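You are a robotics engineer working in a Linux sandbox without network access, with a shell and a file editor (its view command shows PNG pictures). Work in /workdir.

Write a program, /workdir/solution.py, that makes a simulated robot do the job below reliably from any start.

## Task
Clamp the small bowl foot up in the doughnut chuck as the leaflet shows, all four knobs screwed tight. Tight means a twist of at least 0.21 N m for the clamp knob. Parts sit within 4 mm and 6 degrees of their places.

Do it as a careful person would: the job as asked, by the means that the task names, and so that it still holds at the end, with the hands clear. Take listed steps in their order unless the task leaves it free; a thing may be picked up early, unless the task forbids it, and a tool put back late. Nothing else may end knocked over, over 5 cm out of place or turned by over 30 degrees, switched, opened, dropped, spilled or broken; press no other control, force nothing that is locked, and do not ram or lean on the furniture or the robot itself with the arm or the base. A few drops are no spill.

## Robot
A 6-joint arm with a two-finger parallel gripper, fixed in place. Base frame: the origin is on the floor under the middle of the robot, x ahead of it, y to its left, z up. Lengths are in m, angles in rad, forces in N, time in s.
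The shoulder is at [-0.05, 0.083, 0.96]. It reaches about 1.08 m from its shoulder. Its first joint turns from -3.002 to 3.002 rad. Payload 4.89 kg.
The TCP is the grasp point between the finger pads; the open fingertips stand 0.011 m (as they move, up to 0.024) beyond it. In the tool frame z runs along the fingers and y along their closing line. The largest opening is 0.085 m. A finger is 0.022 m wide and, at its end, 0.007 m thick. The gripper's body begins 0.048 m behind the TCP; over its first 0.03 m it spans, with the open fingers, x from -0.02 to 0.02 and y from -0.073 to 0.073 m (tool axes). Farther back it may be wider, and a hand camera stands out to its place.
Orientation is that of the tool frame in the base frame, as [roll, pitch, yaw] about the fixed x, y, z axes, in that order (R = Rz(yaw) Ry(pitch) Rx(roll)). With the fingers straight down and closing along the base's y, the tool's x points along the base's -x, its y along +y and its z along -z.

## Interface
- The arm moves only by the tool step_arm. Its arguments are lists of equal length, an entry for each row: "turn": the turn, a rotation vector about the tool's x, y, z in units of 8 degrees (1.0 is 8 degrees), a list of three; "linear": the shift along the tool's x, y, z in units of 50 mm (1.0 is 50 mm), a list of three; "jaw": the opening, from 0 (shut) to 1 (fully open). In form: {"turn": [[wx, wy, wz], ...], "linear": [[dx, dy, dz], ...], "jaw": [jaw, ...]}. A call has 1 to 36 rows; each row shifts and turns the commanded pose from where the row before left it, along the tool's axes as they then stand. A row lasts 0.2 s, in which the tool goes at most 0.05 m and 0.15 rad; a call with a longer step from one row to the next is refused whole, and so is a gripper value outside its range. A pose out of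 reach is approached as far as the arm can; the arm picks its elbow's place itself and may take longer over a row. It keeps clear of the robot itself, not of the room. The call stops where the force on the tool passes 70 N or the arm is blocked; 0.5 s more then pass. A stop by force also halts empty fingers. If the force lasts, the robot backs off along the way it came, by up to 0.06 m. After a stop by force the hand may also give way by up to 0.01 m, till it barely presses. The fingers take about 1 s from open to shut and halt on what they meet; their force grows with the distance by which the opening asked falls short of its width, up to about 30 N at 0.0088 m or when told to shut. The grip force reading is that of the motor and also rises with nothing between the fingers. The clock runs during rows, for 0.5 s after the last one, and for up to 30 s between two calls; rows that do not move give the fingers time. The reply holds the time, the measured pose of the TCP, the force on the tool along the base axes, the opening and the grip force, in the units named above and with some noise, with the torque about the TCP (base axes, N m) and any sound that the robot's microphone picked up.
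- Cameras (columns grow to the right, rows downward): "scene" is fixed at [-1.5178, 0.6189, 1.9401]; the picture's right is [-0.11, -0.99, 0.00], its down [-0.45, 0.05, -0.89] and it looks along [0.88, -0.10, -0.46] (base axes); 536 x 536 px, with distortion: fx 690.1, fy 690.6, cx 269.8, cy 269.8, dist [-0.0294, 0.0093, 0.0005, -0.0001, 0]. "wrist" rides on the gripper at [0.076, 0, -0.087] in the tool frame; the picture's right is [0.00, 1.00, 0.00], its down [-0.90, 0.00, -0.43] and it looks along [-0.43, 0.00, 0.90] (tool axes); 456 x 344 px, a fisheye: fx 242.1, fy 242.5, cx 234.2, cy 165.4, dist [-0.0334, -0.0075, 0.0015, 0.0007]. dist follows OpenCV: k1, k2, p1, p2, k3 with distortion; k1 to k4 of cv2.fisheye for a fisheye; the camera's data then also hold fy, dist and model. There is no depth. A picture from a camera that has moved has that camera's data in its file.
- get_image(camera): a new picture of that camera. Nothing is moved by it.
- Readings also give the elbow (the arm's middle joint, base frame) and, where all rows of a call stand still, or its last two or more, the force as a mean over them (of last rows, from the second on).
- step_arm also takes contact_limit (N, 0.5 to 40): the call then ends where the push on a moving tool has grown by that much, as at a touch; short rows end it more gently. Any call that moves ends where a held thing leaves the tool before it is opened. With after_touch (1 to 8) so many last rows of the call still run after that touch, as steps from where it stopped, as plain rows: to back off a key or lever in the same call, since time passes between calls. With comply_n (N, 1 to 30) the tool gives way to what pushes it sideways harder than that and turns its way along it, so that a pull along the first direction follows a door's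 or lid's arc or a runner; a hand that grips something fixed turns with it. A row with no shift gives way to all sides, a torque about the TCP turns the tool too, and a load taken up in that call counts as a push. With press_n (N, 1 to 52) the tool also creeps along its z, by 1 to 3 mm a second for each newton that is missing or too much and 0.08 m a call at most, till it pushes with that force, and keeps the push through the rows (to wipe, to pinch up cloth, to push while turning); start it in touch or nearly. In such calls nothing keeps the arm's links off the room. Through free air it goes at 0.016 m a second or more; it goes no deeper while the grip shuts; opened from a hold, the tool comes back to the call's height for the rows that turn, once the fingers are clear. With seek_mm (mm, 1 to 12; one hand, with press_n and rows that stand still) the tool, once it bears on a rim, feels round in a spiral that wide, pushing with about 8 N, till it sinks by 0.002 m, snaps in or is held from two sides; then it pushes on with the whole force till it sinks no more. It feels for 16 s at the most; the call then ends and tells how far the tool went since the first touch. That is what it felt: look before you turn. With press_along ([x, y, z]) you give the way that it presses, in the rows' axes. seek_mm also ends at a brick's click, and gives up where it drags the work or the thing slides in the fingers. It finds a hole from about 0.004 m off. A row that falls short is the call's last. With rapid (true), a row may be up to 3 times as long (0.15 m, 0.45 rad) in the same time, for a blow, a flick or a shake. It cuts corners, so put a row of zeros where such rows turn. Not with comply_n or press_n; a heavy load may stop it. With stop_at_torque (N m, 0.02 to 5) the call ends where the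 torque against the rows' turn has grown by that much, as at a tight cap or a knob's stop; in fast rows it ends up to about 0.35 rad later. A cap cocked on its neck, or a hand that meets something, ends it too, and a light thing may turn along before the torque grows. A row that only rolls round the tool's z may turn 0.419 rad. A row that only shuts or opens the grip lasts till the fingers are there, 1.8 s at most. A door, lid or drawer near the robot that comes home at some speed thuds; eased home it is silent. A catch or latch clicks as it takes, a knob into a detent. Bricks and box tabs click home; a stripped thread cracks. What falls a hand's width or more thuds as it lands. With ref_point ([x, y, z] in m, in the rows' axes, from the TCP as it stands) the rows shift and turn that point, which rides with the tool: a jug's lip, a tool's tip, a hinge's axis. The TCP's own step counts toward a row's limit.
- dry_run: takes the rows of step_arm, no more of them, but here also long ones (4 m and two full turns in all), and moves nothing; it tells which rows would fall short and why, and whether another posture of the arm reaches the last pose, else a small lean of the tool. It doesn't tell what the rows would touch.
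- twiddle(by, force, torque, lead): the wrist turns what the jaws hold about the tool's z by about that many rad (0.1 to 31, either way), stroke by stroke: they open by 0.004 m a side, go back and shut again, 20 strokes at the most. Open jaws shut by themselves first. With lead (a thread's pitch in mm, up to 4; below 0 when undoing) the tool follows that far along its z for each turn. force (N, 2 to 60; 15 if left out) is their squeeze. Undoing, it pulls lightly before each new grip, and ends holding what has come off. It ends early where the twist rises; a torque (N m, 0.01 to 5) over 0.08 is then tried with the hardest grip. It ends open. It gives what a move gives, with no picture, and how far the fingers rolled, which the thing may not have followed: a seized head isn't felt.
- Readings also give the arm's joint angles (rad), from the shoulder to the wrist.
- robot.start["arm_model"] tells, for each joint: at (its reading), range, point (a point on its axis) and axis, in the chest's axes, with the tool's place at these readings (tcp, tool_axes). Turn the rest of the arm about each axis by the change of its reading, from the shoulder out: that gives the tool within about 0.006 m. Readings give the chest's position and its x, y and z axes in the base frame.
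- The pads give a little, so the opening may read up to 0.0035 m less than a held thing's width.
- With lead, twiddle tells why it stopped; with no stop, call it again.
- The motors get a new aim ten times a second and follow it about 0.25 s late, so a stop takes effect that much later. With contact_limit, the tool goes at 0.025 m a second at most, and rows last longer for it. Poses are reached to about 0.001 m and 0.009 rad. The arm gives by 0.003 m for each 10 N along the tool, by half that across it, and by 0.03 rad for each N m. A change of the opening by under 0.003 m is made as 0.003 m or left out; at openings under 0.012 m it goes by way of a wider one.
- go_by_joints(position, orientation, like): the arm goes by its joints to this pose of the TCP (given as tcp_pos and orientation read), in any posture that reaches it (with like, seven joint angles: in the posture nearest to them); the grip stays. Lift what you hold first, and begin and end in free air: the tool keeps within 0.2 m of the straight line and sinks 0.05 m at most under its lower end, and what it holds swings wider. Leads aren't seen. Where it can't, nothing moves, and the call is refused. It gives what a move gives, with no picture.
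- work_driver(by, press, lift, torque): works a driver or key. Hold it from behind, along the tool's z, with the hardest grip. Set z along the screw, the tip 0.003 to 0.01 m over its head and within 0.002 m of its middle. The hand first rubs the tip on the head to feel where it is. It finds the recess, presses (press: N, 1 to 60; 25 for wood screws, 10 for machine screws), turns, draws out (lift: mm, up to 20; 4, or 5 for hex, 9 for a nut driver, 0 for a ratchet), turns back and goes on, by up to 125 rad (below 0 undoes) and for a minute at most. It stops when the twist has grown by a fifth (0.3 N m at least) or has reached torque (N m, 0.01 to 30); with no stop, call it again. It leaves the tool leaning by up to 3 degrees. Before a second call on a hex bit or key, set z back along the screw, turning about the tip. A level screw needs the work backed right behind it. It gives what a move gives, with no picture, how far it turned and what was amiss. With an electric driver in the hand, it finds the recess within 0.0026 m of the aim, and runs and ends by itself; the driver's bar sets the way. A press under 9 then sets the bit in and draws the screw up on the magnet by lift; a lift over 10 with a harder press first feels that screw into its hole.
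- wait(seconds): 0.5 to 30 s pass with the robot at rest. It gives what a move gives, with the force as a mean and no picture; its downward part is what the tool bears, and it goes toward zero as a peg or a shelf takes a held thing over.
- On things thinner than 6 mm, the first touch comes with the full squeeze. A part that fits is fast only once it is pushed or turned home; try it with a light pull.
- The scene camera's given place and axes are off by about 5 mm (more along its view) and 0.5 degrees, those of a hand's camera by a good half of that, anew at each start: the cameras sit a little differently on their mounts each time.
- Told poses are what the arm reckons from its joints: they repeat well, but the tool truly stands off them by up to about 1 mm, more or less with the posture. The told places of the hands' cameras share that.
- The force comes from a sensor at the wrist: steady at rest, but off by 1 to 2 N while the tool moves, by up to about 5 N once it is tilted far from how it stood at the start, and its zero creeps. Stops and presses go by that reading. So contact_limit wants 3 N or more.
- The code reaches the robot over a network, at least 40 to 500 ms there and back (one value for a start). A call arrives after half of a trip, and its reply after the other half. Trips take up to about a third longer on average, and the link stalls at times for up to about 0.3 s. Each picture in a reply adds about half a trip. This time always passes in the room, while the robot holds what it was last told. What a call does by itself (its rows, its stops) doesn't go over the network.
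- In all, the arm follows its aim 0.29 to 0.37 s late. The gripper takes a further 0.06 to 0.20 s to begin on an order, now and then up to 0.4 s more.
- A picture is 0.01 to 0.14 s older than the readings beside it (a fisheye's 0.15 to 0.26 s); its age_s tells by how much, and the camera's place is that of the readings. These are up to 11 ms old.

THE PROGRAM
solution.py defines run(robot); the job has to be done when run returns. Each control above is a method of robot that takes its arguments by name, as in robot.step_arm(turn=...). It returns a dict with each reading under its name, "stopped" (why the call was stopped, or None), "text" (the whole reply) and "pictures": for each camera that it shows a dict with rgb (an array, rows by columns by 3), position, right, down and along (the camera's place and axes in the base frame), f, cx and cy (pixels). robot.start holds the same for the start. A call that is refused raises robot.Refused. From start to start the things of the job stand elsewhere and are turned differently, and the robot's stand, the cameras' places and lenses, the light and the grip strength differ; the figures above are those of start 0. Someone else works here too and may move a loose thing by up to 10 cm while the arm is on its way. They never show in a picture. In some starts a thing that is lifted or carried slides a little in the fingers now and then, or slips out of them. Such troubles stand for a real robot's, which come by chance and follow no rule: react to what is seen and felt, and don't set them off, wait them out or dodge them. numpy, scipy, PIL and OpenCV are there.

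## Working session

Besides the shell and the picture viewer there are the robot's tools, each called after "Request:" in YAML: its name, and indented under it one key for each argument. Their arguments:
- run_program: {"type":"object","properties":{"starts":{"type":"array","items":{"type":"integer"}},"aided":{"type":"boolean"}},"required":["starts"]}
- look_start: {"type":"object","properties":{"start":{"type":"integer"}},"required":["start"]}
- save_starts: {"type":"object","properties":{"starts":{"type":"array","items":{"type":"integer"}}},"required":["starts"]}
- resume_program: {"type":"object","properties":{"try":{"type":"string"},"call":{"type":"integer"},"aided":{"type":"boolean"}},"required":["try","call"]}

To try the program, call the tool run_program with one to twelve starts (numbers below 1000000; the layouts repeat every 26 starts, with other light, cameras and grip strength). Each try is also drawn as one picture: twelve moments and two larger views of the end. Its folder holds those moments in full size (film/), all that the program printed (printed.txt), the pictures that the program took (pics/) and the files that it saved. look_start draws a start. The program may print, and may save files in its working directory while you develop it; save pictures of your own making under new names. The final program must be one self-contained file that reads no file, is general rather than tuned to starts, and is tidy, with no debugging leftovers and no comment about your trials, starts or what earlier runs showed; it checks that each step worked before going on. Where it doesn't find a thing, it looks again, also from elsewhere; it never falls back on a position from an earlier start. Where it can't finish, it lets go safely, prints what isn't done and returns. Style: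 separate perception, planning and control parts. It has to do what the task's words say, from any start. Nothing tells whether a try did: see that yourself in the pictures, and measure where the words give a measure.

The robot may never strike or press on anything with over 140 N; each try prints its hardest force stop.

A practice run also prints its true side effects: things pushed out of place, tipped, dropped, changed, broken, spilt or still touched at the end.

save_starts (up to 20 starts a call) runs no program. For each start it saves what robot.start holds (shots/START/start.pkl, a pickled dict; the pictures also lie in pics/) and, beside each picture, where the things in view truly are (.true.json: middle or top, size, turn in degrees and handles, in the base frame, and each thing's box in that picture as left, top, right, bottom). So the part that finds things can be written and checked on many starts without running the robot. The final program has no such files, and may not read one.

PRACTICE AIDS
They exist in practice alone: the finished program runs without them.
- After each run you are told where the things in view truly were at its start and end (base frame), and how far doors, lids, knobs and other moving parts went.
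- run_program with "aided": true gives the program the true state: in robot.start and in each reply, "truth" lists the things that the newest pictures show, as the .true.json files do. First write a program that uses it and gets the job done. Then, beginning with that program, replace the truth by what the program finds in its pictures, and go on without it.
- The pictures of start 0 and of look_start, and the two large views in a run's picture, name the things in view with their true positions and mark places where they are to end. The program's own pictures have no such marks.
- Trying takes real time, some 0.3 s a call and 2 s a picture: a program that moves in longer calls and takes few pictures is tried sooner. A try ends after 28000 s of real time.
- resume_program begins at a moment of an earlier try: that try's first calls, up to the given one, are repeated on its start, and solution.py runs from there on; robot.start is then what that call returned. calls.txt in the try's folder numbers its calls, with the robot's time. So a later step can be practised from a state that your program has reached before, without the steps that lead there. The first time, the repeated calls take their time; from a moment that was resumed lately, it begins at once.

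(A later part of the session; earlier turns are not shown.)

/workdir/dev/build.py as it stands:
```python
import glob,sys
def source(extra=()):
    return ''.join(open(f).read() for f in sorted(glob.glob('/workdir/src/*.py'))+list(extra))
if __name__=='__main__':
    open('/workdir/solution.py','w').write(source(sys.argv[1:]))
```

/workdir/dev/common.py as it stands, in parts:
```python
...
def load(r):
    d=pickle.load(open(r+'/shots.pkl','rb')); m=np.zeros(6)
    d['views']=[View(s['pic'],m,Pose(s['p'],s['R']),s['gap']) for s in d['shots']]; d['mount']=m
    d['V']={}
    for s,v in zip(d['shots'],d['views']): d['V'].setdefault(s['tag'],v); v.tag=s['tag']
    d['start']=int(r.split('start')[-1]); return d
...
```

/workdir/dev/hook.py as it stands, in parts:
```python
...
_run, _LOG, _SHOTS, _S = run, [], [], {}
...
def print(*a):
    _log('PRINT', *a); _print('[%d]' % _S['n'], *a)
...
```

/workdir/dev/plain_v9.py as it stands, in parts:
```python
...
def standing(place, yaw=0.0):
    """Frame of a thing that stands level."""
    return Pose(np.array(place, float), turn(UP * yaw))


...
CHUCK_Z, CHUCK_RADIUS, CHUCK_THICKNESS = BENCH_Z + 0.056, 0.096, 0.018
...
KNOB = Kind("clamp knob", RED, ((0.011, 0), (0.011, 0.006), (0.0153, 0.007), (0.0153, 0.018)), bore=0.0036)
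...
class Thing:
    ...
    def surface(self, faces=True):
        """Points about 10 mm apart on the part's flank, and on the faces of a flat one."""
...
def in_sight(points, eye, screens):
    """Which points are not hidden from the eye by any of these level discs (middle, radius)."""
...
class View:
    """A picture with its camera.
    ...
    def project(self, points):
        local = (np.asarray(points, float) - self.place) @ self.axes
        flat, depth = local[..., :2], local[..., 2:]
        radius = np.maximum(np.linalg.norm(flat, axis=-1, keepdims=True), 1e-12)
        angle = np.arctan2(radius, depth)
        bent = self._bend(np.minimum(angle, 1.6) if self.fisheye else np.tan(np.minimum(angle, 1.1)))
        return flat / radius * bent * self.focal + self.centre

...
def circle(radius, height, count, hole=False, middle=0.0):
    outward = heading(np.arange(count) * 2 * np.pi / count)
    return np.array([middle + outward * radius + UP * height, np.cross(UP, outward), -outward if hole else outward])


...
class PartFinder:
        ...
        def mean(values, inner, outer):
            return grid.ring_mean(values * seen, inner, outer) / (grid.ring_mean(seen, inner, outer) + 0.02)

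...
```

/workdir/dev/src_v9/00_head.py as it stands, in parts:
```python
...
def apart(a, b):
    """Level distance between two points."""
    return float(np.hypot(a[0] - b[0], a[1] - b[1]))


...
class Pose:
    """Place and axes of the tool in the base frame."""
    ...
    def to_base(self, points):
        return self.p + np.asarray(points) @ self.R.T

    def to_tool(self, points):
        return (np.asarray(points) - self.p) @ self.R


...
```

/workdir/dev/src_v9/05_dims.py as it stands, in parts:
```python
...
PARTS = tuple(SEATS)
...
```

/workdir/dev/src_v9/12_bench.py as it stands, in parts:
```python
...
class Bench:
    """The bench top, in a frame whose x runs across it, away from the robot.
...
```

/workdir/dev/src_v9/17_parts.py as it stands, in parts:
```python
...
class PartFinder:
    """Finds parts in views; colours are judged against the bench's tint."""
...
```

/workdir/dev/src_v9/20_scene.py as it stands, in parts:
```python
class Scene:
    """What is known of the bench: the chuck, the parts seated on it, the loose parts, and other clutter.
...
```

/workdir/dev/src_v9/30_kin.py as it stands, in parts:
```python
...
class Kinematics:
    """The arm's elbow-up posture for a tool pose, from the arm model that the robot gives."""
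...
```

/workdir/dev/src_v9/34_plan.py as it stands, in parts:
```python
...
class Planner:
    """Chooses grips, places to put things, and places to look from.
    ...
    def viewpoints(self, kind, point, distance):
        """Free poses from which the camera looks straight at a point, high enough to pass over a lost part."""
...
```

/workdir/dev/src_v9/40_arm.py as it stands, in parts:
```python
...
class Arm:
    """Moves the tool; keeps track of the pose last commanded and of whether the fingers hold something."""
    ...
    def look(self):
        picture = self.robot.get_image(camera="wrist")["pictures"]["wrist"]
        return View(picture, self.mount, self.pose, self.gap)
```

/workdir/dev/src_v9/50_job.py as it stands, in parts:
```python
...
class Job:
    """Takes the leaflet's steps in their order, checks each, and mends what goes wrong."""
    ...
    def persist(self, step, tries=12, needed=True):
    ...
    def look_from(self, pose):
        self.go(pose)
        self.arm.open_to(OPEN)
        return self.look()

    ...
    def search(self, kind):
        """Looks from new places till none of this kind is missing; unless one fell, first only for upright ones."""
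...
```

View /workdir/view/m15616b.png

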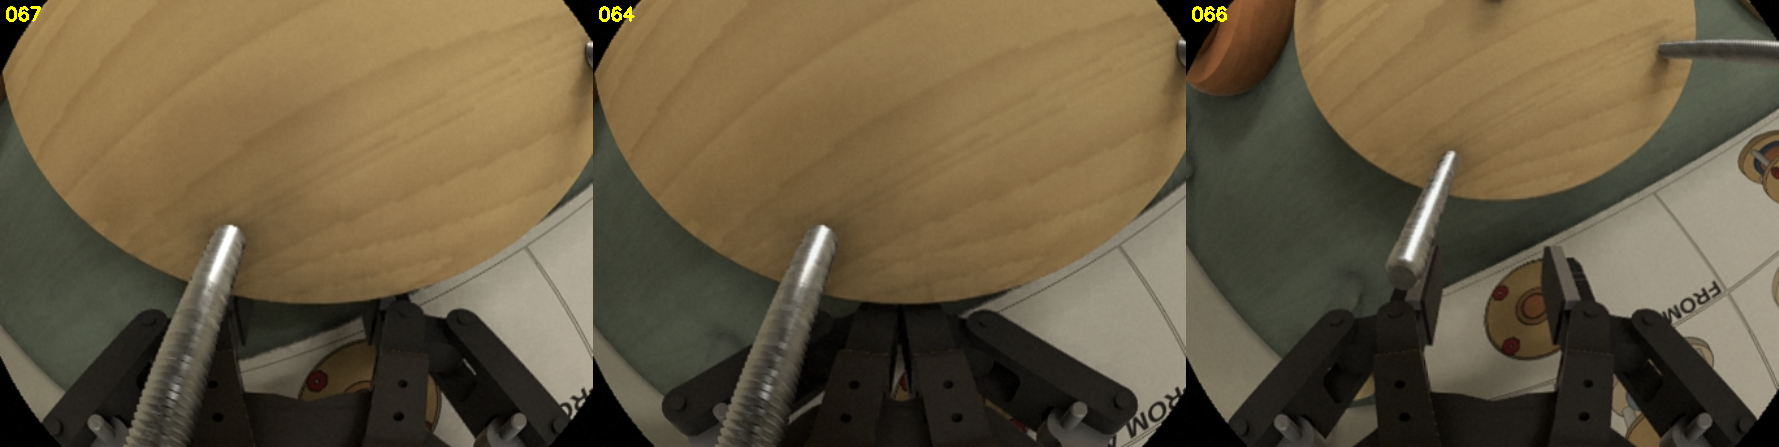

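```bash
cd /workdir; python3 - <<'E'
import json
exec(open('dev/plain_v9.py').read())
p='runs/067_start15616/pics/053_wrist'
j=json.load(open(p+'.json')); im=cv2.imread(p+'.png'); j['rgb']=im[...,::-1]
print({k:v for k,v in j.items() if k!='rgb'})
v=View(j); t=Thing(KNOB,standing([0.706,0.477,0.74])); P=t.surface()
vis=in_sight(P,v.place,[(np.array([0.5855,0.4475,CHUCK_Z]),CHUCK_RADIUS)])
print(vis.mean())
big=cv2.resize(im,None,fx=2,fy=2)
for s,o in zip(v.project(P),vis): cv2.circle(big,tuple((2*s).astype(int).tolist()),2,(0,255,0) if o else (255,0,0),-1)
cv2.imwrite('view/m15616c.png',big)
E
cat src/20_scene.py src/32_space.py; cat src/18_fallen.py
```

```text
{'position': [0.6251, 0.4561, 0.855], 'right': [-0.2646, 0.9643, 0.0003], 'down': [0.8715, 0.239, 0.4283], 'along': [0.413, 0.1136, -0.9037], 'f': 242.1, 'cx': 234.2, 'cy': 165.4, 'fy': 242.5, 'dist': [-0.0334, -0.0075, 0.0015, 0.0007], 'model': 'fisheye', 'age_s': 0.194}
0.043478260869565216


class Scene:
    """What is known of the bench: the chuck, the parts seated on it, the loose parts, and other clutter.

    `fallen` is the kind of a part that has left the fingers and is not found yet.
    """

    def __init__(self, finder, bench, chuck):
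        self.finder, self.bench, self.chuck = finder, bench, chuck
        self.seated, self.loose, self.clutter = [], [], []
        self.grid = Grid(chuck.p, 0.35, 1.0, 0.003, bench.yaw)
        self.cluttered = np.zeros(self.grid.shape, bool)
        self.fallen = None

    def things(self):
        disc = Thing(DISC, self.chuck.shifted(-CHUCK_THICKNESS * UP))
        studs = [Thing(STUD, standing(foot)) for foot in self.chuck.to_base(STUDS)]
        clutter = [Thing(Kind("clutter", None, ((radius, 0), (radius, height))), standing(foot))
                   for foot, radius, height in self.clutter]
        return [disc] + studs + self.seated + self.loose + clutter

    def screens(self):
        discs = [(self.chuck.p, CHUCK_RADIUS), (self.chuck.p - CHUCK_THICKNESS * UP, CHUCK_RADIUS)]
        return discs + [(thing.frame.to_base(height * UP), radius) for thing in self.seated
                        for radius, height in thing.kind.profile if radius > 0.02 or height == thing.kind.height]

    def free_seats(self, kind):
        seats = self.chuck.to_base(SEATS[kind])
        return [seat for seat in seats
                if all(apart(seat, thing.frame.p) > 0.02 for thing in self.seated if thing.kind is kind)]

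    def loose_of(self, kind):
        return [thing for thing in self.loose if thing.kind is kind]

    def missing(self):
        return [kind for kind in PARTS if len(self.loose_of(kind)) < len(self.free_seats(kind))]

    def hanging(self, kind):
        """A pad or collar that has fallen round the block or the bowl's foot, but not down onto its seat."""
        pairs = product(self.loose_of(kind), self.free_seats(kind)) if kind in (PAD, COLLAR) else ()
        return next((thing for thing, seat in pairs if np.linalg.norm(thing.frame.p - seat) < 0.028), None)

    def in_work_area(self, points, margin=0.0):
        """Which points lie over the bench's open top, and not as far along it as the things of other jobs."""
        return (self.bench.room_at(points) > -margin) & (self.bench.frame.to_tool(points)[..., 1] < 0.77)

    def resting_places(self, kind):
        """Points spread over where the top of a part can be: on the bench round the job's things, and on the chuck."""
        points = Grid(self.bench.frame.to_base([0.03, 0.15, 0]), 0.25, 0.6, 0.02, self.bench.yaw).points(BENCH_Z)
        out = np.linalg.norm((points - self.chuck.p)[..., :2], axis=-1)
        tops = (2 * kind.radius, kind.height) if kind is SLEEVE else (min(kind.height, 0.02),)
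        return np.concatenate([points[self.in_work_area(points, -0.005) & (out > 0.07)] + UP * top for top in tops]
                              + [points[out < CHUCK_RADIUS] + UP * (CHUCK_Z + STUD_HEIGHT - BENCH_Z)])

    def update(self, views, near=None):
        """Forgets the loose parts that these views show to be gone, and notes those that stand upright on the bench."""
        middle, reach = (self.bench.frame.to_base([0.03, 0.18, 0]), (0.25, 0.6)) if near is None else (near, (0.2, 0.2))
        self.loose = [thing for thing in self.loose
                      if self.free_seats(thing.kind) and not any(self.finder.is_gone(view, thing) for view in views)]
        for kind in PARTS:
            # A fallen part can pass for an upright one, unless it is as slender as a sleeve.
            if self.free_seats(kind) and (kind is SLEEVE or kind is not self.fallen):
                for match in self.finder.upright(views, kind, middle, reach, self.bench.yaw, self.in_work_area):
                    self.note(match.thing, beyond_doubt=match.hits >= 40 and match.share > 0.7)
        self.thin_clutter(views)

    def examine(self, lead, views):
        """Notes what views from several sides show a lead to be."""
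        def vacant(points):
            others = [thing.middle for thing in self.seated + self.loose if thing.kind is SLEEVE]
            return np.all([np.linalg.norm((points - other)[..., :2], axis=-1) > 0.016 for other in others], 0)

        self.update(views, lead.point)
        if lead.kind not in self.missing():
            return
        matches = [Traces(lead, views, self).part()]
        if lead.kind is SLEEVE:
            seated = [self.finder.fit_level(views, Thing(SLEEVE, standing(seat))) for seat in self.free_seats(SLEEVE)]
            matches += [match for match in seated if match.good]
            for floor in np.arange(BENCH_Z + 0.007, CHUCK_Z + 0.075, 0.007):
                matches += self.finder.upright(views, SLEEVE, lead.point, (0.06, 0.06), 0.0, vacant, floor)
        matches = [match for match in matches if match and match.hits >= 30]
        if matches:
            thing = max(matches, key=lambda match: match.hits).thing
            self.note(Thing(RING, self.finder.ring_holes(views, thing.frame)) if thing.kind is RING else thing)
            self.fallen = None
            self.thin_clutter([])

    def is_on_seat(self, thing):
        """Whether a part sits on a free seat; a knob may yet have to be screwed down."""
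        place, highest = thing.frame.p, 0.003 + THREAD * (thing.kind is KNOB)
        return thing.tilt < 0.08 and any(apart(seat, place) < 0.0035 and -0.003 < place[2] - seat[2] < highest
                                         for seat in self.free_seats(thing.kind))

    def note(self, thing, beyond_doubt=False):
        """Corrects the place of a known part or adds a new one; one more than are needed must be beyond doubt."""
        same = [known for known in self.loose_of(thing.kind) if known.overlaps(thing)]
        if same:
            if same[0].stands_on_bench or not thing.stands_on_bench:
                same[0].frame = thing.frame
        elif beyond_doubt or thing.kind in self.missing():
            (self.seated if self.is_on_seat(thing) else self.loose).append(thing)

    def forget(self, kind, place):
        """Has the loose parts of a kind looked for anew, and with them all others close to a place."""
        if not all(thing.stands_on_bench for thing in self.loose_of(kind)):
            self.fallen = kind
        self.loose = [thing for thing in self.loose if thing.kind is not kind
                      and apart(thing.middle, place) > kind.radius + thing.kind.radius + 0.03]

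    def note_clutter(self, views):
        """Marks the cells of the bench on which something other than the job's things stands."""
        points = self.grid.points(BENCH_Z)
        for view in views:
            known = np.any([view.cover(thing) for thing in self.things()], 0).astype(np.float32)
            hidden = look_up(cv2.dilate(known, np.ones((11, 11))), view.project(points)) > 0
            self.cluttered |= view.sample(points)[1] & ~hidden & (np.linalg.norm(points - view.place, axis=-1) < 0.6)
        nearest_card = min((foot for foot, _, _ in self.bench.cards), default=1.0)
        self.cluttered &= self.bench.frame.to_tool(points)[..., 0] < nearest_card - 0.012
        self.cluttered &= self.bench.room_at(points) > 0.012
        self.thin_clutter(views)

    def thin_clutter(self, views):
        """Clears the cells that look bare or lie by a known thing; each patch that is left gets a cylinder round it."""
        points = self.grid.points(BENCH_Z)
        for view in views if self.cluttered.any() else ():
            self.cluttered &= ~plain_bench(view, self.finder.bench, self.grid)
        known = [(self.chuck.p, CHUCK_RADIUS + 0.02)] + [(thing.middle, thing.kind.radius) for thing in self.loose]
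        for middle, radius in known:
            self.cluttered &= np.linalg.norm((points - middle)[..., :2], axis=-1) > radius + 0.018
        labels, count = ndimage.label(ndimage.binary_opening(self.cluttered))
        self.clutter = []
        for label in range(1, count + 1):
            middle, radius = cv2.minEnclosingCircle(points[labels == label][:, :2].astype(np.float32))
            if 0.006 < radius < 0.09:
                self.clutter.append((at_height(middle, BENCH_Z), radius + 0.004, min(5 * radius, 0.16)))


@lru_cache
def hand_points(gap):
    """Points on the hand in the tool frame, the margin to keep round each, and which lie behind the pads."""
    points = [circle(0.039, -back, 20)[0] for back in (0.1, 0.117, 0.134, 0.15)]
    plug = np.array([(-0.053, -0.018, -0.115), (-0.02, 0.018, -0.083)])
    for low, high in [*hand_boxes(gap), plug]:
        spacing = 0.008 if high[2] > -0.01 else 0.016
        marks = [np.linspace(a, b, int(np.ceil((b - a) / spacing - 0.01)) + 1) for a, b in zip(low, high)]
        box = np.array(list(product(*marks)))
        points.append(box[np.any((box == low) | (box == high), axis=1)])
    points = np.concatenate(points)
    behind = points[:, 2] < finger_reach(gap) - 0.037
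    camera = np.array([[0.08, 0, -0.097], [0.055, 0, -0.122]])
    return np.concatenate([points, camera]), np.r_[behind * 0.002, 0.02, 0.022], np.r_[behind, True, True]


def cylinders_of(thing, margin):
    """Rows of (middle, axis, radius, half height, bore) that cover a part."""
    rows, kind = [], thing.kind
    for (below, low), (above, high) in zip(kind.profile, kind.profile[1:]):
        cuts = np.linspace(0, 1, int(abs(above - below) / 0.005) + 2) if high > low else []
        for first, last in zip(cuts, cuts[1:]):
            radius = max(below + first * (above - below), below + last * (above - below))
            middle = thing.frame.to_base(UP * (low + (first + last) / 2 * (high - low)))
            bore = kind.bore - margin if kind.bore > 0.01 else -1.0
            half = (last - first) * (high - low) / 2
            rows.append([*middle, *thing.frame.R[:, 2], radius + margin, half + margin, bore])
    return rows


def post(foot, radius, height):
    return [*(foot + UP * height / 2), *UP, radius, height / 2, -1.0]


def cylinder_distance(points, cylinders):
    middles, axes, (radius, half, bore) = cylinders[:, :3], cylinders[:, 3:6], cylinders[:, 6:].T
    along = points @ axes.T - np.sum(middles * axes, 1)
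    square = np.sum(points ** 2, 1)[:, None] - 2 * points @ middles.T + np.sum(middles ** 2, 1)
    out = np.sqrt(np.maximum(square - along ** 2, 0))
    out, along = np.maximum(out - radius, bore - out), np.abs(along) - half
    return np.min(np.hypot(np.maximum(out, 0), np.maximum(along, 0)) + np.minimum(np.maximum(out, along), 0), axis=1)


class Space:
    """What the arm has to keep clear of."""

    CARD_HEIGHT, CARD_LEAN = 0.31, np.radians(15)

    def __init__(self, kinematics, bench, chuck, seated=(), loose=(), clutter=()):
        self.kinematics, self.bench = kinematics, bench
        rows = [post(chuck.p - UP * (CHUCK_THICKNESS + 0.001), CHUCK_RADIUS + 0.001, CHUCK_THICKNESS + 0.001),
                post(at_height(chuck.p, BENCH_Z), 0.045, CHUCK_Z - BENCH_Z), post(chuck.p, 0.005, PIN_HEIGHT)]
        rows += [post(foot, STUD_RADIUS + 0.001, STUD_HEIGHT) for foot in chuck.to_base(STUDS)]
        rows += [row for thing in seated for row in cylinders_of(thing, 0.0005)]
        rows += [row for thing in loose for row in cylinders_of(thing, 0.002)]
        self.cylinders = np.array(rows + [post(*piece) for piece in clutter])

    def distance(self, points):
        """From each point to the nearest obstacle, the bench top aside."""
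        x, y, z = self.bench.frame.to_tool(points).T
        (_, right), (back, left) = self.bench.low, self.bench.high
        distances = [cylinder_distance(points, self.cylinders), back - x, y - right, left + 0.1 - y]
        for foot, right, left in self.bench.cards:
            face = (foot - x) * np.cos(self.CARD_LEAN) + z * np.sin(self.CARD_LEAN)
            beyond = np.stack([face, np.maximum(right - y, y - left), z - self.CARD_HEIGHT])
            distances.append(np.linalg.norm(np.maximum(beyond, 0), axis=0) + np.minimum(beyond.max(0), 0) - 0.003)
        return np.min(distances, 0)

    def room(self, pose, gap, load=None, target=None):
        """Least clearance of arm, hand and load (points in the tool frame); negative where the pose is out of reach.

        `target` (cylinders) is a part that only the finger pads may come near.
        """
        balls = self.kinematics.balls(pose)
        if balls is None:
            return -0.01
        points, margins, behind = hand_points(round(gap, 3))
        points = pose.to_base(points)
        room = np.inf if target is None else np.min(cylinder_distance(points[behind], target) - margins[behind]) + 0.006
        points, margins = np.concatenate([points, balls[0]]), np.r_[margins, balls[1]]
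        above = np.min(points[:, 2] - margins) - BENCH_Z
        if above < 0.0005:
            return above - 0.003
        if load is not None:
            room = min(room, self.distance(pose.to_base(load)).min())
        return min(room, np.min(self.distance(points) - margins))

    def least_room(self, poses, gap, enough, **options):
        """Least room over some poses; it stops counting once that is under `enough`."""
        room = np.inf
        for pose in poses:
            room = min(room, self.room(pose, gap, **options))
            if room < enough:
                break
        return room

    def route(self, start, end, gap, load=None):
        """Corners of a clear way from one pose to another, level above the loose parts."""
        if end.near(start, 0.012, 0.1):
            return [start, end]
        hanging = np.concatenate([hand_points(round(gap, 3))[0], np.zeros((0, 3)) if load is None else load])
        lowest = BENCH_Z + 0.085 - min(np.min(hanging @ pose.R[2]) for pose in (start, end))
        level = max(start.p[2], end.p[2], lowest)
        ends = [(pose, self.room(pose, gap, load)) for pose in (start, end)]

        def over(pose, rise, pull):
            """Above a pose, drawn toward the chuck's front by parts of the way (across, along), or hanging plumb."""
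            place = self.bench.frame.to_tool(pose.p)
            place[:2] += np.multiply(pull[:2], [-0.08, 0.05] - place[:2])
            place = at_height(self.bench.frame.to_base(place), level + rise)
            return Pose.hand(place, pose.yaw) if pull[2] else Pose(place, pose.R)

        def clear(pose, margin):
            eased = [room - 0.002 + 4 * margin * np.linalg.norm(pose.p - near.p) for near, room in ends]
            return self.room(pose, gap, load) > min(margin, *eased)

        def way_by(rise, first, last, steep):
            """Straight up by the part `steep` of the rise, across, and down likewise; with what speaks against it."""
            up, down = (pose.shifted(UP * steep * (level + rise - pose.p[2])) for pose in (start, end))
            way = [start, up, over(start, rise, first), over(end, rise, last), down, end]
            length = np.linalg.norm(np.diff([pose.p for pose in way], axis=0), axis=1).sum()
            return length - 0.4 * steep + 0.15 * (first[2] + last[2]), way

        rises = (0, 0.013, 0.04, 0.09, 0.16)
        pulls = ((0, 0, False), (0.3, 0.3, False), (0.6, 0, False), (0.6, 0.6, False), (0, 0, True), (1, 1, True))
        ways = sorted((way_by(*choice) for choice in product(rises, pulls, pulls, (1, 0.6, 0.3, 0))),
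                      key=lambda way: way[0])
        for margin, (_, way) in product((0.02, 0.006, 0.001), ways):
            if all(clear(pose, margin) for pose in self.kinematics.through(way, 0.02)):
                return way
        raise Trouble("no clear way for the arm")


def signs_of(kind, view, scene):
    """For each pixel, from 1 down to -1: how much it speaks for a part of this kind that the scene does not know of."""
    shade = tint(cv2.GaussianBlur(view.rgb, (0, 0), 0.8)) - scene.finder.bench
    due = np.where(scene.bench.room_at(view.on_level(BENCH_Z))[..., None] > 0, 0.0, PAPER[:2])
    for thing in sorted(scene.things(), key=lambda thing: thing.middle[2]):
        material = kind.material if thing.kind.material is None else thing.kind.material
        due[ndimage.binary_dilation(view.cover(thing), iterations=3 if material is kind.material else 1)] = material[:2]
    contrast = np.sum((due - kind.material[:2]) ** 2, -1)
    nearer = np.sum((shade[..., :2] - due) ** 2 - (shade[..., :2] - kind.material[:2]) ** 2, -1)
    signs = np.clip(2 * nearer / (contrast + 0.001), -1, 1) * (contrast > 0.001)
    alike = scene.finder.looks_like(kind, shade + scene.finder.bench)
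    return (np.minimum(signs, 5 * alike - 1) * view.usable).astype(np.float32)


@dataclass
class Lead:
    """A patch in a view that may be an unknown part of this kind; `point` is a guess on its line of sight."""
    kind: Kind
    view: View
    point: np.ndarray

    def passes(self, points):
        return np.linalg.norm(np.cross(points - self.point, unit(self.point - self.view.place)), axis=-1)


def leads(kind, view, scene):
    """The leads in a view, the largest first."""
    points = view.on_level(BENCH_Z + 0.01)
    on_chuck = ~in_sight(points, view.place, view.screens)
    stack_top = max(middle[2] for middle, _ in view.screens)
    points[on_chuck] = view.on_level(max(CHUCK_Z + 0.04, stack_top + 0.005))[on_chuck]
    area = (np.linalg.norm(points - view.place, axis=-1) / view.focal[0]) ** 2
    mask = (signs_of(kind, view, scene) > 0.3) & scene.in_work_area(points, 0.005) & (area < 0.0025 ** 2)
    labels, count = ndimage.label(ndimage.binary_opening(mask, np.ones((3, 3))))
    sizes = ndimage.sum_labels(area, labels, np.arange(1, count + 1))
    least = 0.15 * kind.radius * max(kind.radius, kind.height)
    middles = [np.argwhere(labels == 1 + index).mean(0).astype(int)
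               for index in np.argsort(-sizes) if sizes[index] > least]
    return [Lead(kind, view, points[row, column]) for row, column in middles]


class Traces:
    """The space round a lead, valued by how much several views speak for an unknown part in it."""

    CELL = 0.003

    def __init__(self, lead, views, scene):
        self.lead, self.kind, self.views, self.scene = lead, lead.kind, views, scene
        self.random, radius = np.random.default_rng(0), lead.kind.radius
        rise = np.arange(0, 0.15 + radius, self.CELL)[:, None]
        self.cells = Grid(lead.point, radius + 0.08, radius + 0.08, self.CELL).points(BENCH_Z)[:, :, None] + rise * UP
        seen = [view.sample(self.cells)[1] for view in views]
        signs = [look_up(signs_of(self.kind, view, scene), view.project(self.cells)) for view in views]
        self.values = np.sum(np.multiply(signs, seen), 0) / np.maximum(np.sum(seen, 0), 3)
        # A leaflet leans back, and its drawings are no parts.
        self.values[scene.bench.room_at(self.cells - 0.4 * rise * scene.bench.frame.R[:, 0]) < -0.003] = -1
        self.shape = 0.92 * self.random.permutation(along(self.kind, 0 * UP, UP).surface(faces=False))[:80]

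    def fill(self, middles, axes):
        """Mean value on the surface of parts in these poses."""
        points = middles[..., None, :] + self.shape @ np.swapaxes(frames_along(axes), -1, -2)
        index = np.moveaxis(points - self.cells[0, 0, 0], -1, 0) / self.CELL
        return ndimage.map_coordinates(self.values, index, order=1, cval=-1).mean(-1)

    def likely_poses(self):
        """Distinct poses that fill well, the best first: a random search from many directions of the axis."""
        kind, random, size = self.kind, self.random, (80, 150)
        smooth = ndimage.gaussian_filter(self.values, 1) - 2 * (self.lead.passes(self.cells) > kind.radius + 0.015)
        seeds = self.cells[smooth >= smooth.max() - 0.2]
        axes = np.repeat(unit(random.normal(size=(size[0], 1, 3))), size[1], axis=1)
        axes[:8] = UP
        middles = random.choice(seeds, size)
        middles -= np.einsum("...ij,...j", frames_along(axes), random.choice(self.shape, size))
        for spread in np.geomspace(1, 0.12, 8):
            best = np.arange(size[0]), self.fill(middles, axes).argmax(1)
            noise = random.normal(size=(2, *size, 3)) * spread * (np.arange(size[1]) > 0)[:, None]
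            middles = middles[best][:, None] + noise[0] * (0.003 + 0.1 * kind.radius)
            axes = unit(axes[best][:, None] + noise[1] * (0.2 if kind in SYMMETRIC else 0.05))
        things = []
        for group in np.argsort(-self.fill(middles[:, 0], axes[:, 0])):
            middle, axis = middles[group, 0], axes[group, 0]
            axis = -axis if kind in SYMMETRIC and axis[2] < 0 else axis
            if all(angle_between(axis, known.frame.R[:, 2]) > 0.4 or np.linalg.norm(middle - known.middle) > 0.015
                   for known in things):
                things.append(along(kind, middle, axis))
        return things[:4 if kind in SYMMETRIC else 30]

    def best_fit(self, things, ways):
        """The best of the fits from these poses, and its worth; one that does not fill is worth nothing."""
        spans = (14, 10, 7, 4, 2) if self.kind in FLAT else (7, 4, 2, 2)
        matches = [self.scene.finder.fit(self.views, thing, ways, spans) for thing in things]
        fills = [self.fill(match.thing.middle, match.thing.frame.R[:, 2]) for match in matches]
        worths = [match.hits * (fill + 0.5) * (fill > 0 and fill + match.share > 0.65)
                  for match, fill in zip(matches, fills)]
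        return matches[np.argmax(worths)], max(worths)

    def part(self):
        """The match for the part, in whatever pose it lies; None if the lead was a false one."""
        things, free = self.likely_poses(), twists(np.eye(3), (0.01,) * 3, (0.2,) * 3)
        rough = self.best_fit(things, free)[0].thing
        match, worth = self.best_fit([rough], free)
        if things[0].surface()[:, 2].min() < BENCH_Z + 0.01:
            level = twists(np.eye(3), (0.01, 0.01, 0), (0, 0, 0.2))
            resting = self.best_fit(things[0].resting() + rough.resting(), level)
            if resting[1] > (0.85 if self.kind.radius > 0.02 else 0.65) * worth:
                match, worth = resting
        return match if worth else None
```

View /workdir/view/m15616c.png

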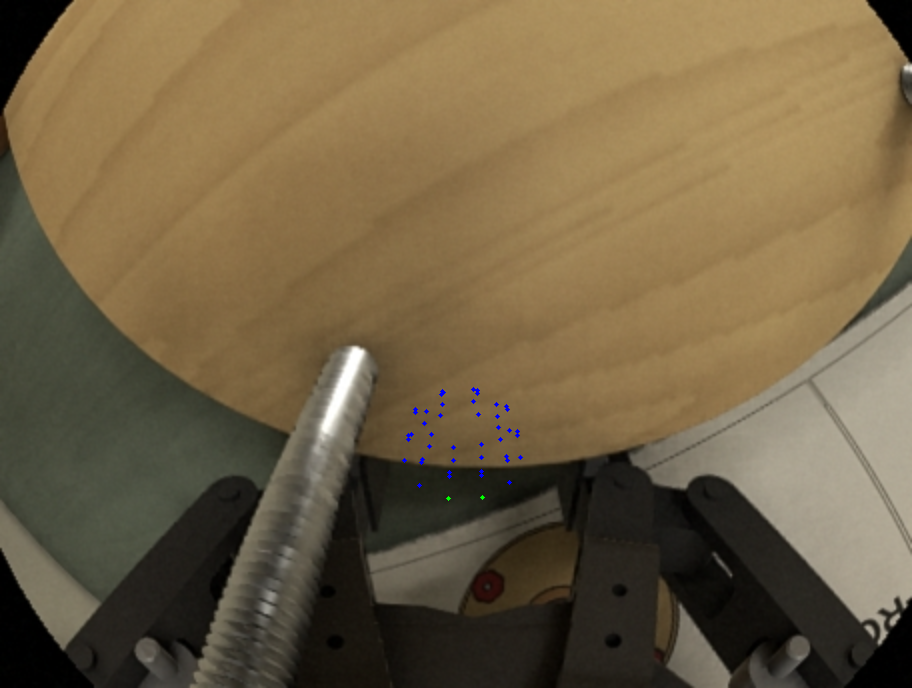

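```bash
cd /workdir; python3 - <<'E'
import glob,cv2,numpy as np
f=sorted(glob.glob('runs/063_start15616/pics/*_wrist.png'))
sel=[p for p in f if int(p.split('/')[-1][:3]) in (20,99,87,124,486,71)]
ims=[cv2.putText(cv2.resize(np.clip(255*(cv2.imread(p)/255.)**.7,0,255).astype(np.uint8),None,fx=1.3,fy=1.3),p.split('/')[-1][:3],(5,20),0,.6,(0,255,255),2) for p in sel]
cv2.imwrite('view/m15616.png',np.vstack([np.hstack(ims[i:i+3]) for i in range(0,6,3)]))
E
```

```text
(no output)
```

View /workdir/view/m15616.png

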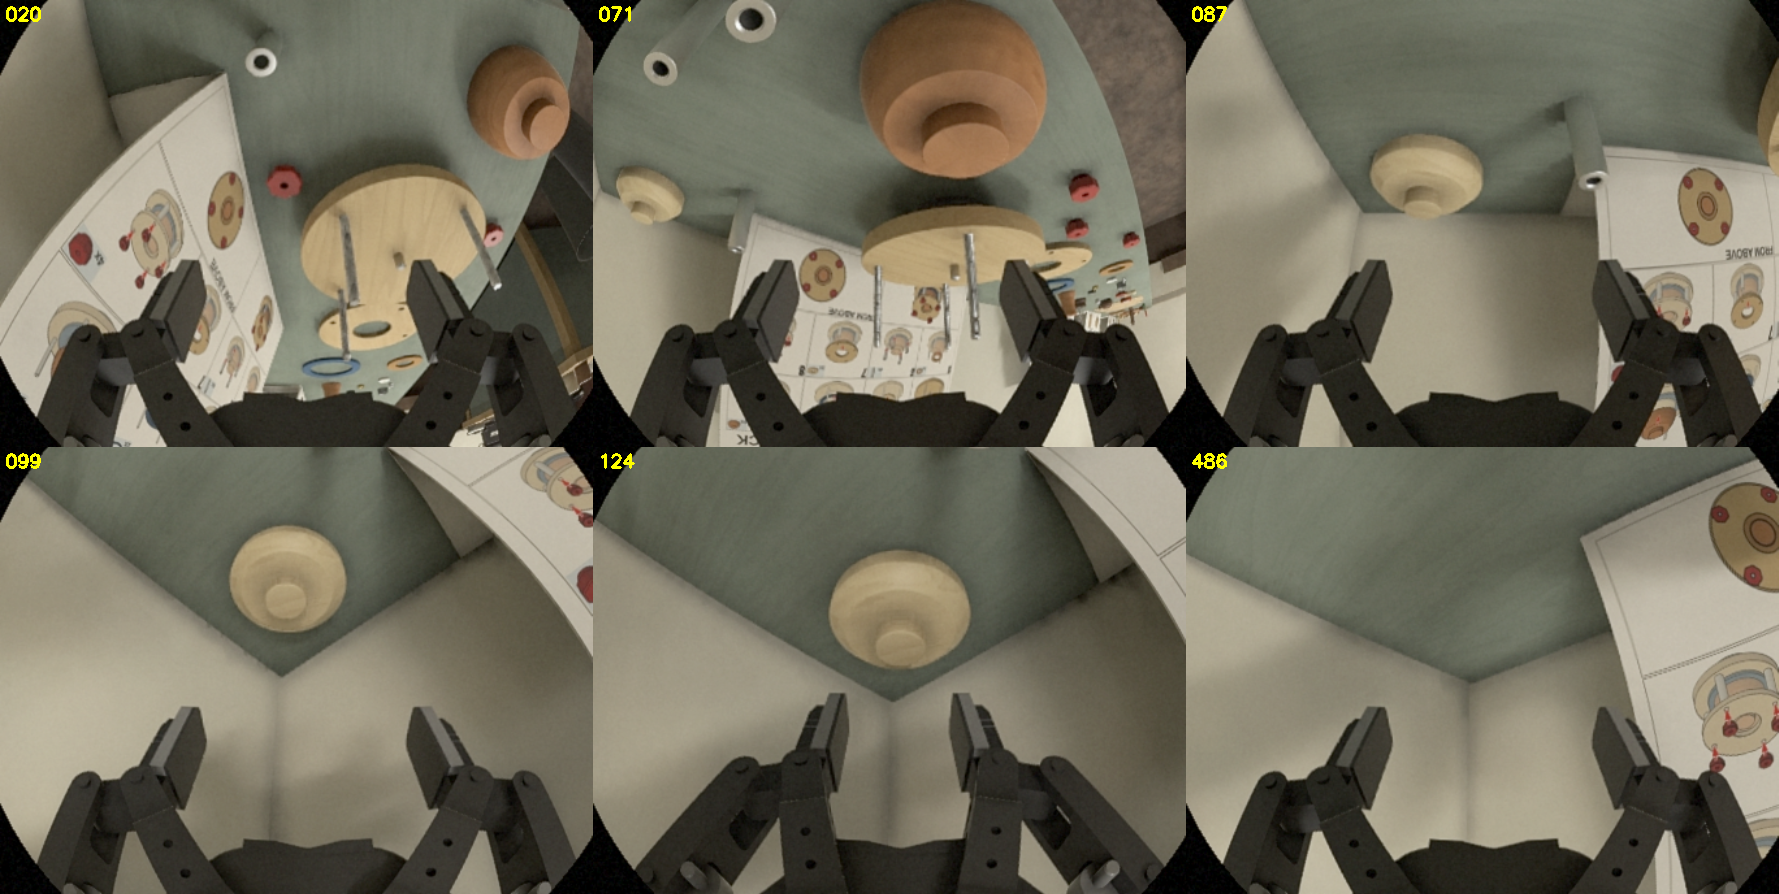

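```bash
cd /workdir; cat > dev/peek.py <<'E'

_seen = {}
_look = Arm.look
def _l(s):
    v = _look(s)
    for t in _S['rep'].get('truth') or []:
        if 'knob' in t['name']: _seen.setdefault(tuple(np.round(t['centre'], 3).tolist()), []).append(_S['n'])
    return v
Arm.look = _l
def _do(s):
    s.home = s.arm.pose
    s.persist(s.survey, tries=3)
    s.persist(s.clear_chuck_side, tries=8, needed=False)
    for k, v in _seen.items(): print(k, v)
Job.do = _do
E
python3 dev/build.py dev/hook.py dev/peek.py
```

```text
(no output)
```

Request:
run_program:
  starts: [15616]
  aided: true

```text
start 15616: the program ran to its end; ended at 109 s after 40 calls; force stops 0; side effects: none; picture: runs/068_start15616/film.png
truly, at the start (base frame, m): centring block middle [0.931, 0.362, 0.76], turned -71.0 degrees; rim pad middle [0.294, 0.826, 0.744], turned 66.0 degrees; small tenoned bowl middle [0.606, 0.257, 0.77], turned -50.0 degrees; cork collar middle [0.16, 0.708, 0.744], turned -164.0 degrees; clamp ring middle [0.397, 0.625, 0.746], turned -30.0 degrees; stop sleeve middle [0.686, 0.177, 0.771], turned -39.0 degrees; stop sleeve middle [0.723, 0.111, 0.771], turned -94.0 degrees; stop sleeve middle [0.796, 0.386, 0.771], turned -81.0 degrees; stop sleeve middle [0.735, 0.185, 0.771], turned 170.0 degrees; clamp knob middle [0.706, 0.477, 0.749], turned -62.0 degrees; clamp knob middle [0.485, 0.495, 0.749], turned 150.0 degrees; clamp knob middle [0.461, 0.367, 0.749], turned -79.0 degrees; clamp knob middle [0.269, 0.519, 0.749], turned 126.0 degrees
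truly, at the end (base frame, m): centring block middle [0.931, 0.362, 0.76], turned -71.0 degrees; rim pad middle [0.294, 0.826, 0.744], turned 66.0 degrees; small tenoned bowl middle [0.606, 0.257, 0.77], turned -50.0 degrees; cork collar middle [0.16, 0.708, 0.744], turned -164.0 degrees; clamp ring middle [0.397, 0.625, 0.746], turned -30.0 degrees; stop sleeve middle [0.686, 0.177, 0.771], turned -39.0 degrees; stop sleeve middle [0.723, 0.111, 0.771], turned -94.0 degrees; stop sleeve middle [0.796, 0.386, 0.771], turned -81.0 degrees; stop sleeve middle [0.735, 0.185, 0.771], turned 170.0 degrees; clamp knob middle [0.724, 0.352, 0.749], turned -32.0 degrees; clamp knob middle [0.415, 0.466, 0.749], turned -135.0 degrees; clamp knob middle [0.461, 0.367, 0.749], turned -79.0 degrees; clamp knob middle [0.269, 0.519, 0.749], turned 126.0 degrees; doughnut chuck leaflet middle [0.704, 0.618, 0.887], turned -45.0 degrees
[40] (0.485, 0.495, 0.749) [2, 4, 6, 8, 10, 12, 14, 17]
[40] (0.461, 0.367, 0.749) [2, 4, 6, 8, 10, 12, 14, 17, 24, 30, 36]
[40] (0.269, 0.519, 0.749) [2, 4, 6, 8, 10, 12, 14, 17, 24, 30, 36]
[40] (0.706, 0.477, 0.749) [4, 6, 8, 10, 12, 30]
[40] (0.467, 0.502, 0.819) [24]
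[40] (0.415, 0.466, 0.749) [30, 36]
[40] (0.706, 0.477, 0.819) [36]
[40] Done: the bowl is clamped and all four knobs are tight.
calls 40 pics 11 cpu 23
```

```bash
cd /workdir; cat > dev/peek.py <<'E'

_seen = {}
_look = Arm.look
def _l(s):
    v = _look(s)
    for t in _S['rep'].get('truth') or []:
        if 'knob' in t['name']: _seen.setdefault(tuple(np.round(t['centre'], 3).tolist()), []).append(_S['n'])
    return v
Arm.look = _l
def _resume(robot):
    d = pickle.load(open('/workdir/runs/068_start15616/shots.pkl', 'rb')); c = d['scene']; B = c['bench']; s = [x for x in d['shots'] if x['n'] == 30][0]
    th = lambda t: Thing(PARTS[t[0]], Pose(t[1], t[2]))
    j = Job.__new__(Job); _S['job'] = j
    j.kinematics = Kinematics(d['model']); j.arm = Arm(robot, j.kinematics); j.arm.mount[:] = d['mount']
    j.scene = S = Scene(PartFinder(c['green']), Bench(Pose(B[0], B[1]), *B[2:]), Pose(*c['chuck'])); S.clutter = c['clutter']
    S.loose = [th(t) for t in s['loose'] if apart(t[1], (0.706, 0.477)) > 0.02]
    j.planner = Planner(j.kinematics, S); j.load = None; j.last_seen = np.array([0.706, 0.477, 0.749]); j.overview = [j.look()]
    j.search(KNOB)
    for p in ([0.11, -0.06, 0], [0.06, -0.03, 0], [0.05, 0.03, 0], [0.2, -0.1, 0], [0.24, -0.06, 0]):
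        for dist in (0.2, 0.3):
            for pose in j.planner.viewpoints(KNOB, S.bench.frame.to_base(p), dist)[::3]:
                try: j.look_from(pose)
                except Trouble: pass
    print(S.bench.cards, S.bench.high, S.bench.frame.to_tool([0.706, 0.477, 0.749]))
    for k, v in _seen.items(): print(k, len(v), v[:8])
_run = _resume
E
python3 dev/build.py dev/hook.py dev/peek.py
```

```text
(no output)
```

Request:
resume_program:
  try: "063_start15616"
  call: 41
  aided: true

```text
start 15616: the program ran to its end; ended at 346 s after 68 calls; force stops 0; side effects: none; picture: runs/069_start15616/film.png
truly, at the start (base frame, m): centring block middle [0.931, 0.362, 0.76], turned -71.0 degrees; rim pad middle [0.294, 0.826, 0.744], turned 66.0 degrees; small tenoned bowl middle [0.606, 0.257, 0.77], turned -50.0 degrees; cork collar middle [0.16, 0.708, 0.744], turned -164.0 degrees; clamp ring middle [0.397, 0.625, 0.746], turned -30.0 degrees; stop sleeve middle [0.686, 0.177, 0.771], turned -39.0 degrees; stop sleeve middle [0.723, 0.111, 0.771], turned -94.0 degrees; stop sleeve middle [0.796, 0.386, 0.771], turned -81.0 degrees; stop sleeve middle [0.735, 0.185, 0.771], turned 170.0 degrees; clamp knob middle [0.706, 0.477, 0.749], turned -62.0 degrees; clamp knob middle [0.485, 0.495, 0.749], turned 150.0 degrees; clamp knob middle [0.461, 0.367, 0.749], turned -79.0 degrees; clamp knob middle [0.269, 0.519, 0.749], turned 126.0 degrees
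truly, at the end (base frame, m): centring block middle [0.931, 0.362, 0.76], turned -71.0 degrees; rim pad middle [0.294, 0.826, 0.744], turned 66.0 degrees; small tenoned bowl middle [0.606, 0.257, 0.77], turned -50.0 degrees; cork collar middle [0.16, 0.708, 0.744], turned -164.0 degrees; clamp ring middle [0.397, 0.625, 0.746], turned -30.0 degrees; stop sleeve middle [0.686, 0.177, 0.771], turned -39.0 degrees; stop sleeve middle [0.723, 0.111, 0.771], turned -94.0 degrees; stop sleeve middle [0.796, 0.386, 0.771], turned -81.0 degrees; stop sleeve middle [0.735, 0.185, 0.771], turned 170.0 degrees; clamp knob middle [0.416, 0.465, 0.749], turned -135.0 degrees; clamp knob middle [0.461, 0.367, 0.749], turned -79.0 degrees; clamp knob middle [0.269, 0.519, 0.749], turned 126.0 degrees; doughnut chuck leaflet middle [0.704, 0.618, 0.887], turned -45.0 degrees
[68] [(np.float64(0.14499999999999996), np.float64(-0.18), np.float64(0.25000000000000006)), (np.float64(0.14999999999999997), np.float64(0.64), np.float64(0.9400000000000001))] [0.27  0.985] [ 0.1062 -0.0641  0.009 ]
[68] (0.416, 0.465, 0.749) 31 [1, 4, 6, 9, 11, 13, 16, 18]
[68] (0.461, 0.367, 0.749) 31 [1, 4, 6, 9, 11, 13, 16, 18]
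[68] (0.269, 0.519, 0.749) 31 [1, 4, 6, 9, 11, 13, 16, 18]
calls 68 pics 31 cpu 29
```

```bash
cd /workdir; python3 dev/build.py; md5sum solution.py dev/plain_v9.py
grep -n -i "open(\|pickle\|truth\|debug\|todo\|trial\|start [0-9]\|earlier run\|sleep" solution.py; grep -n "print(" solution.py; python3 - <<'E'
import ast,re,collections
src=open('/workdir/solution.py').read(); t=ast.parse(src)
names=set()
for n in ast.walk(t):
    if isinstance(n,(ast.FunctionDef,ast.ClassDef)): names.add(n.name)
    elif isinstance(n,ast.Name) and isinstance(n.ctx,ast.Store): names.add(n.id)
    elif isinstance(n,ast.Attribute) and isinstance(n.ctx,ast.Store): names.add(n.attr)
    elif isinstance(n,ast.alias): names.add(n.asname or n.name)
c=collections.Counter(re.findall(r'\w+',src))
print('used once:',[n for n in names if c[n]<2 and not n.startswith('__')])
print([l.strip() for l in src.splitlines() if '#' in l])
E
```

```text
d2018d167daa245da3f3f83932c43938  solution.py
d2018d167daa245da3f3f83932c43938  dev/plain_v9.py
1895:                print(f"Trying again: {trouble}.")
2086:                    print(f"While putting the {kind.name} down: {trouble}.")
2262:        print("Done: the bowl is clamped and all four knobs are tight.")
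2264:        print(f"Stopped: {trouble}. Not done: {job.left_to_do()}.")
used once: ['run']
['# A fit to a picture that shows too little fails inside numpy or OpenCV; that is a trouble like any other.', '# ------------------------------------------------------------------- the parts', "# Tints of the materials (see `tint`), as differences from the bench's green.", "# The chuck's frame lies in the middle of its disc's top, with a stud on its x axis.", 'THREAD, LEAD = 0.008, 0.00125   # how far a knob is screwed down, and by how much in one turn', "# The leaflet's order, and for each part the places of its underside in the chuck's frame.", '# ------------------------------------------------------------------ perception', "# Taken from the tool's pose, a hand camera's place agrees best with where the fingers are.", '# Mixes of red, green and blue in which an edge is sought.', '# Red keeps its hue but not its depth in shade and gloss.', '# The hole counts for more than the rim, which does not show against a wall.', "# The knob's outline has lobes that its model lacks.", '# A leaflet leans back, and its drawings are no parts.', '# A fallen part can pass for an upright one, unless it is as slender as a sleeve.', '# -------------------------------------------------------------------- planning', "# Swung far round, the arm would meet the robot's own mast, and the sooner the higher its elbow stands.", 'width: float        # gap between the fingers on it', 'tips: float         # height that the fingertips go down to', 'offset: float = 0.0     # from its axis to the middle of the wall that is gripped', 'lean: float = 0.0       # most that the hand may lean while seating it', 'drop: float = 0.0       # left for it to fall, where the inner finger meets the part below', 'ease: float =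 0.0       # by which the hand rises before it lets go', 'spare: float = 0.012    # by which the fingers open to let go', 'along: float = 0.0      # where the fingertips go on its axis when it lies on its side', 'LEAST_ROOMS = (0.001, -0.002, -0.005)   # beyond the margins of the obstacles; the smaller ones only in need', '# --------------------------------------------------------------------- control', '# In free air the tool stands within one motor step of what was commanded.', '# --------------------------------------------------------------------- the job', '# Looking', '# Moving parts', "# The leaflet's steps", "# It may stand on the rim pad's edge; drawn outward against its stud, it goes by."]
```

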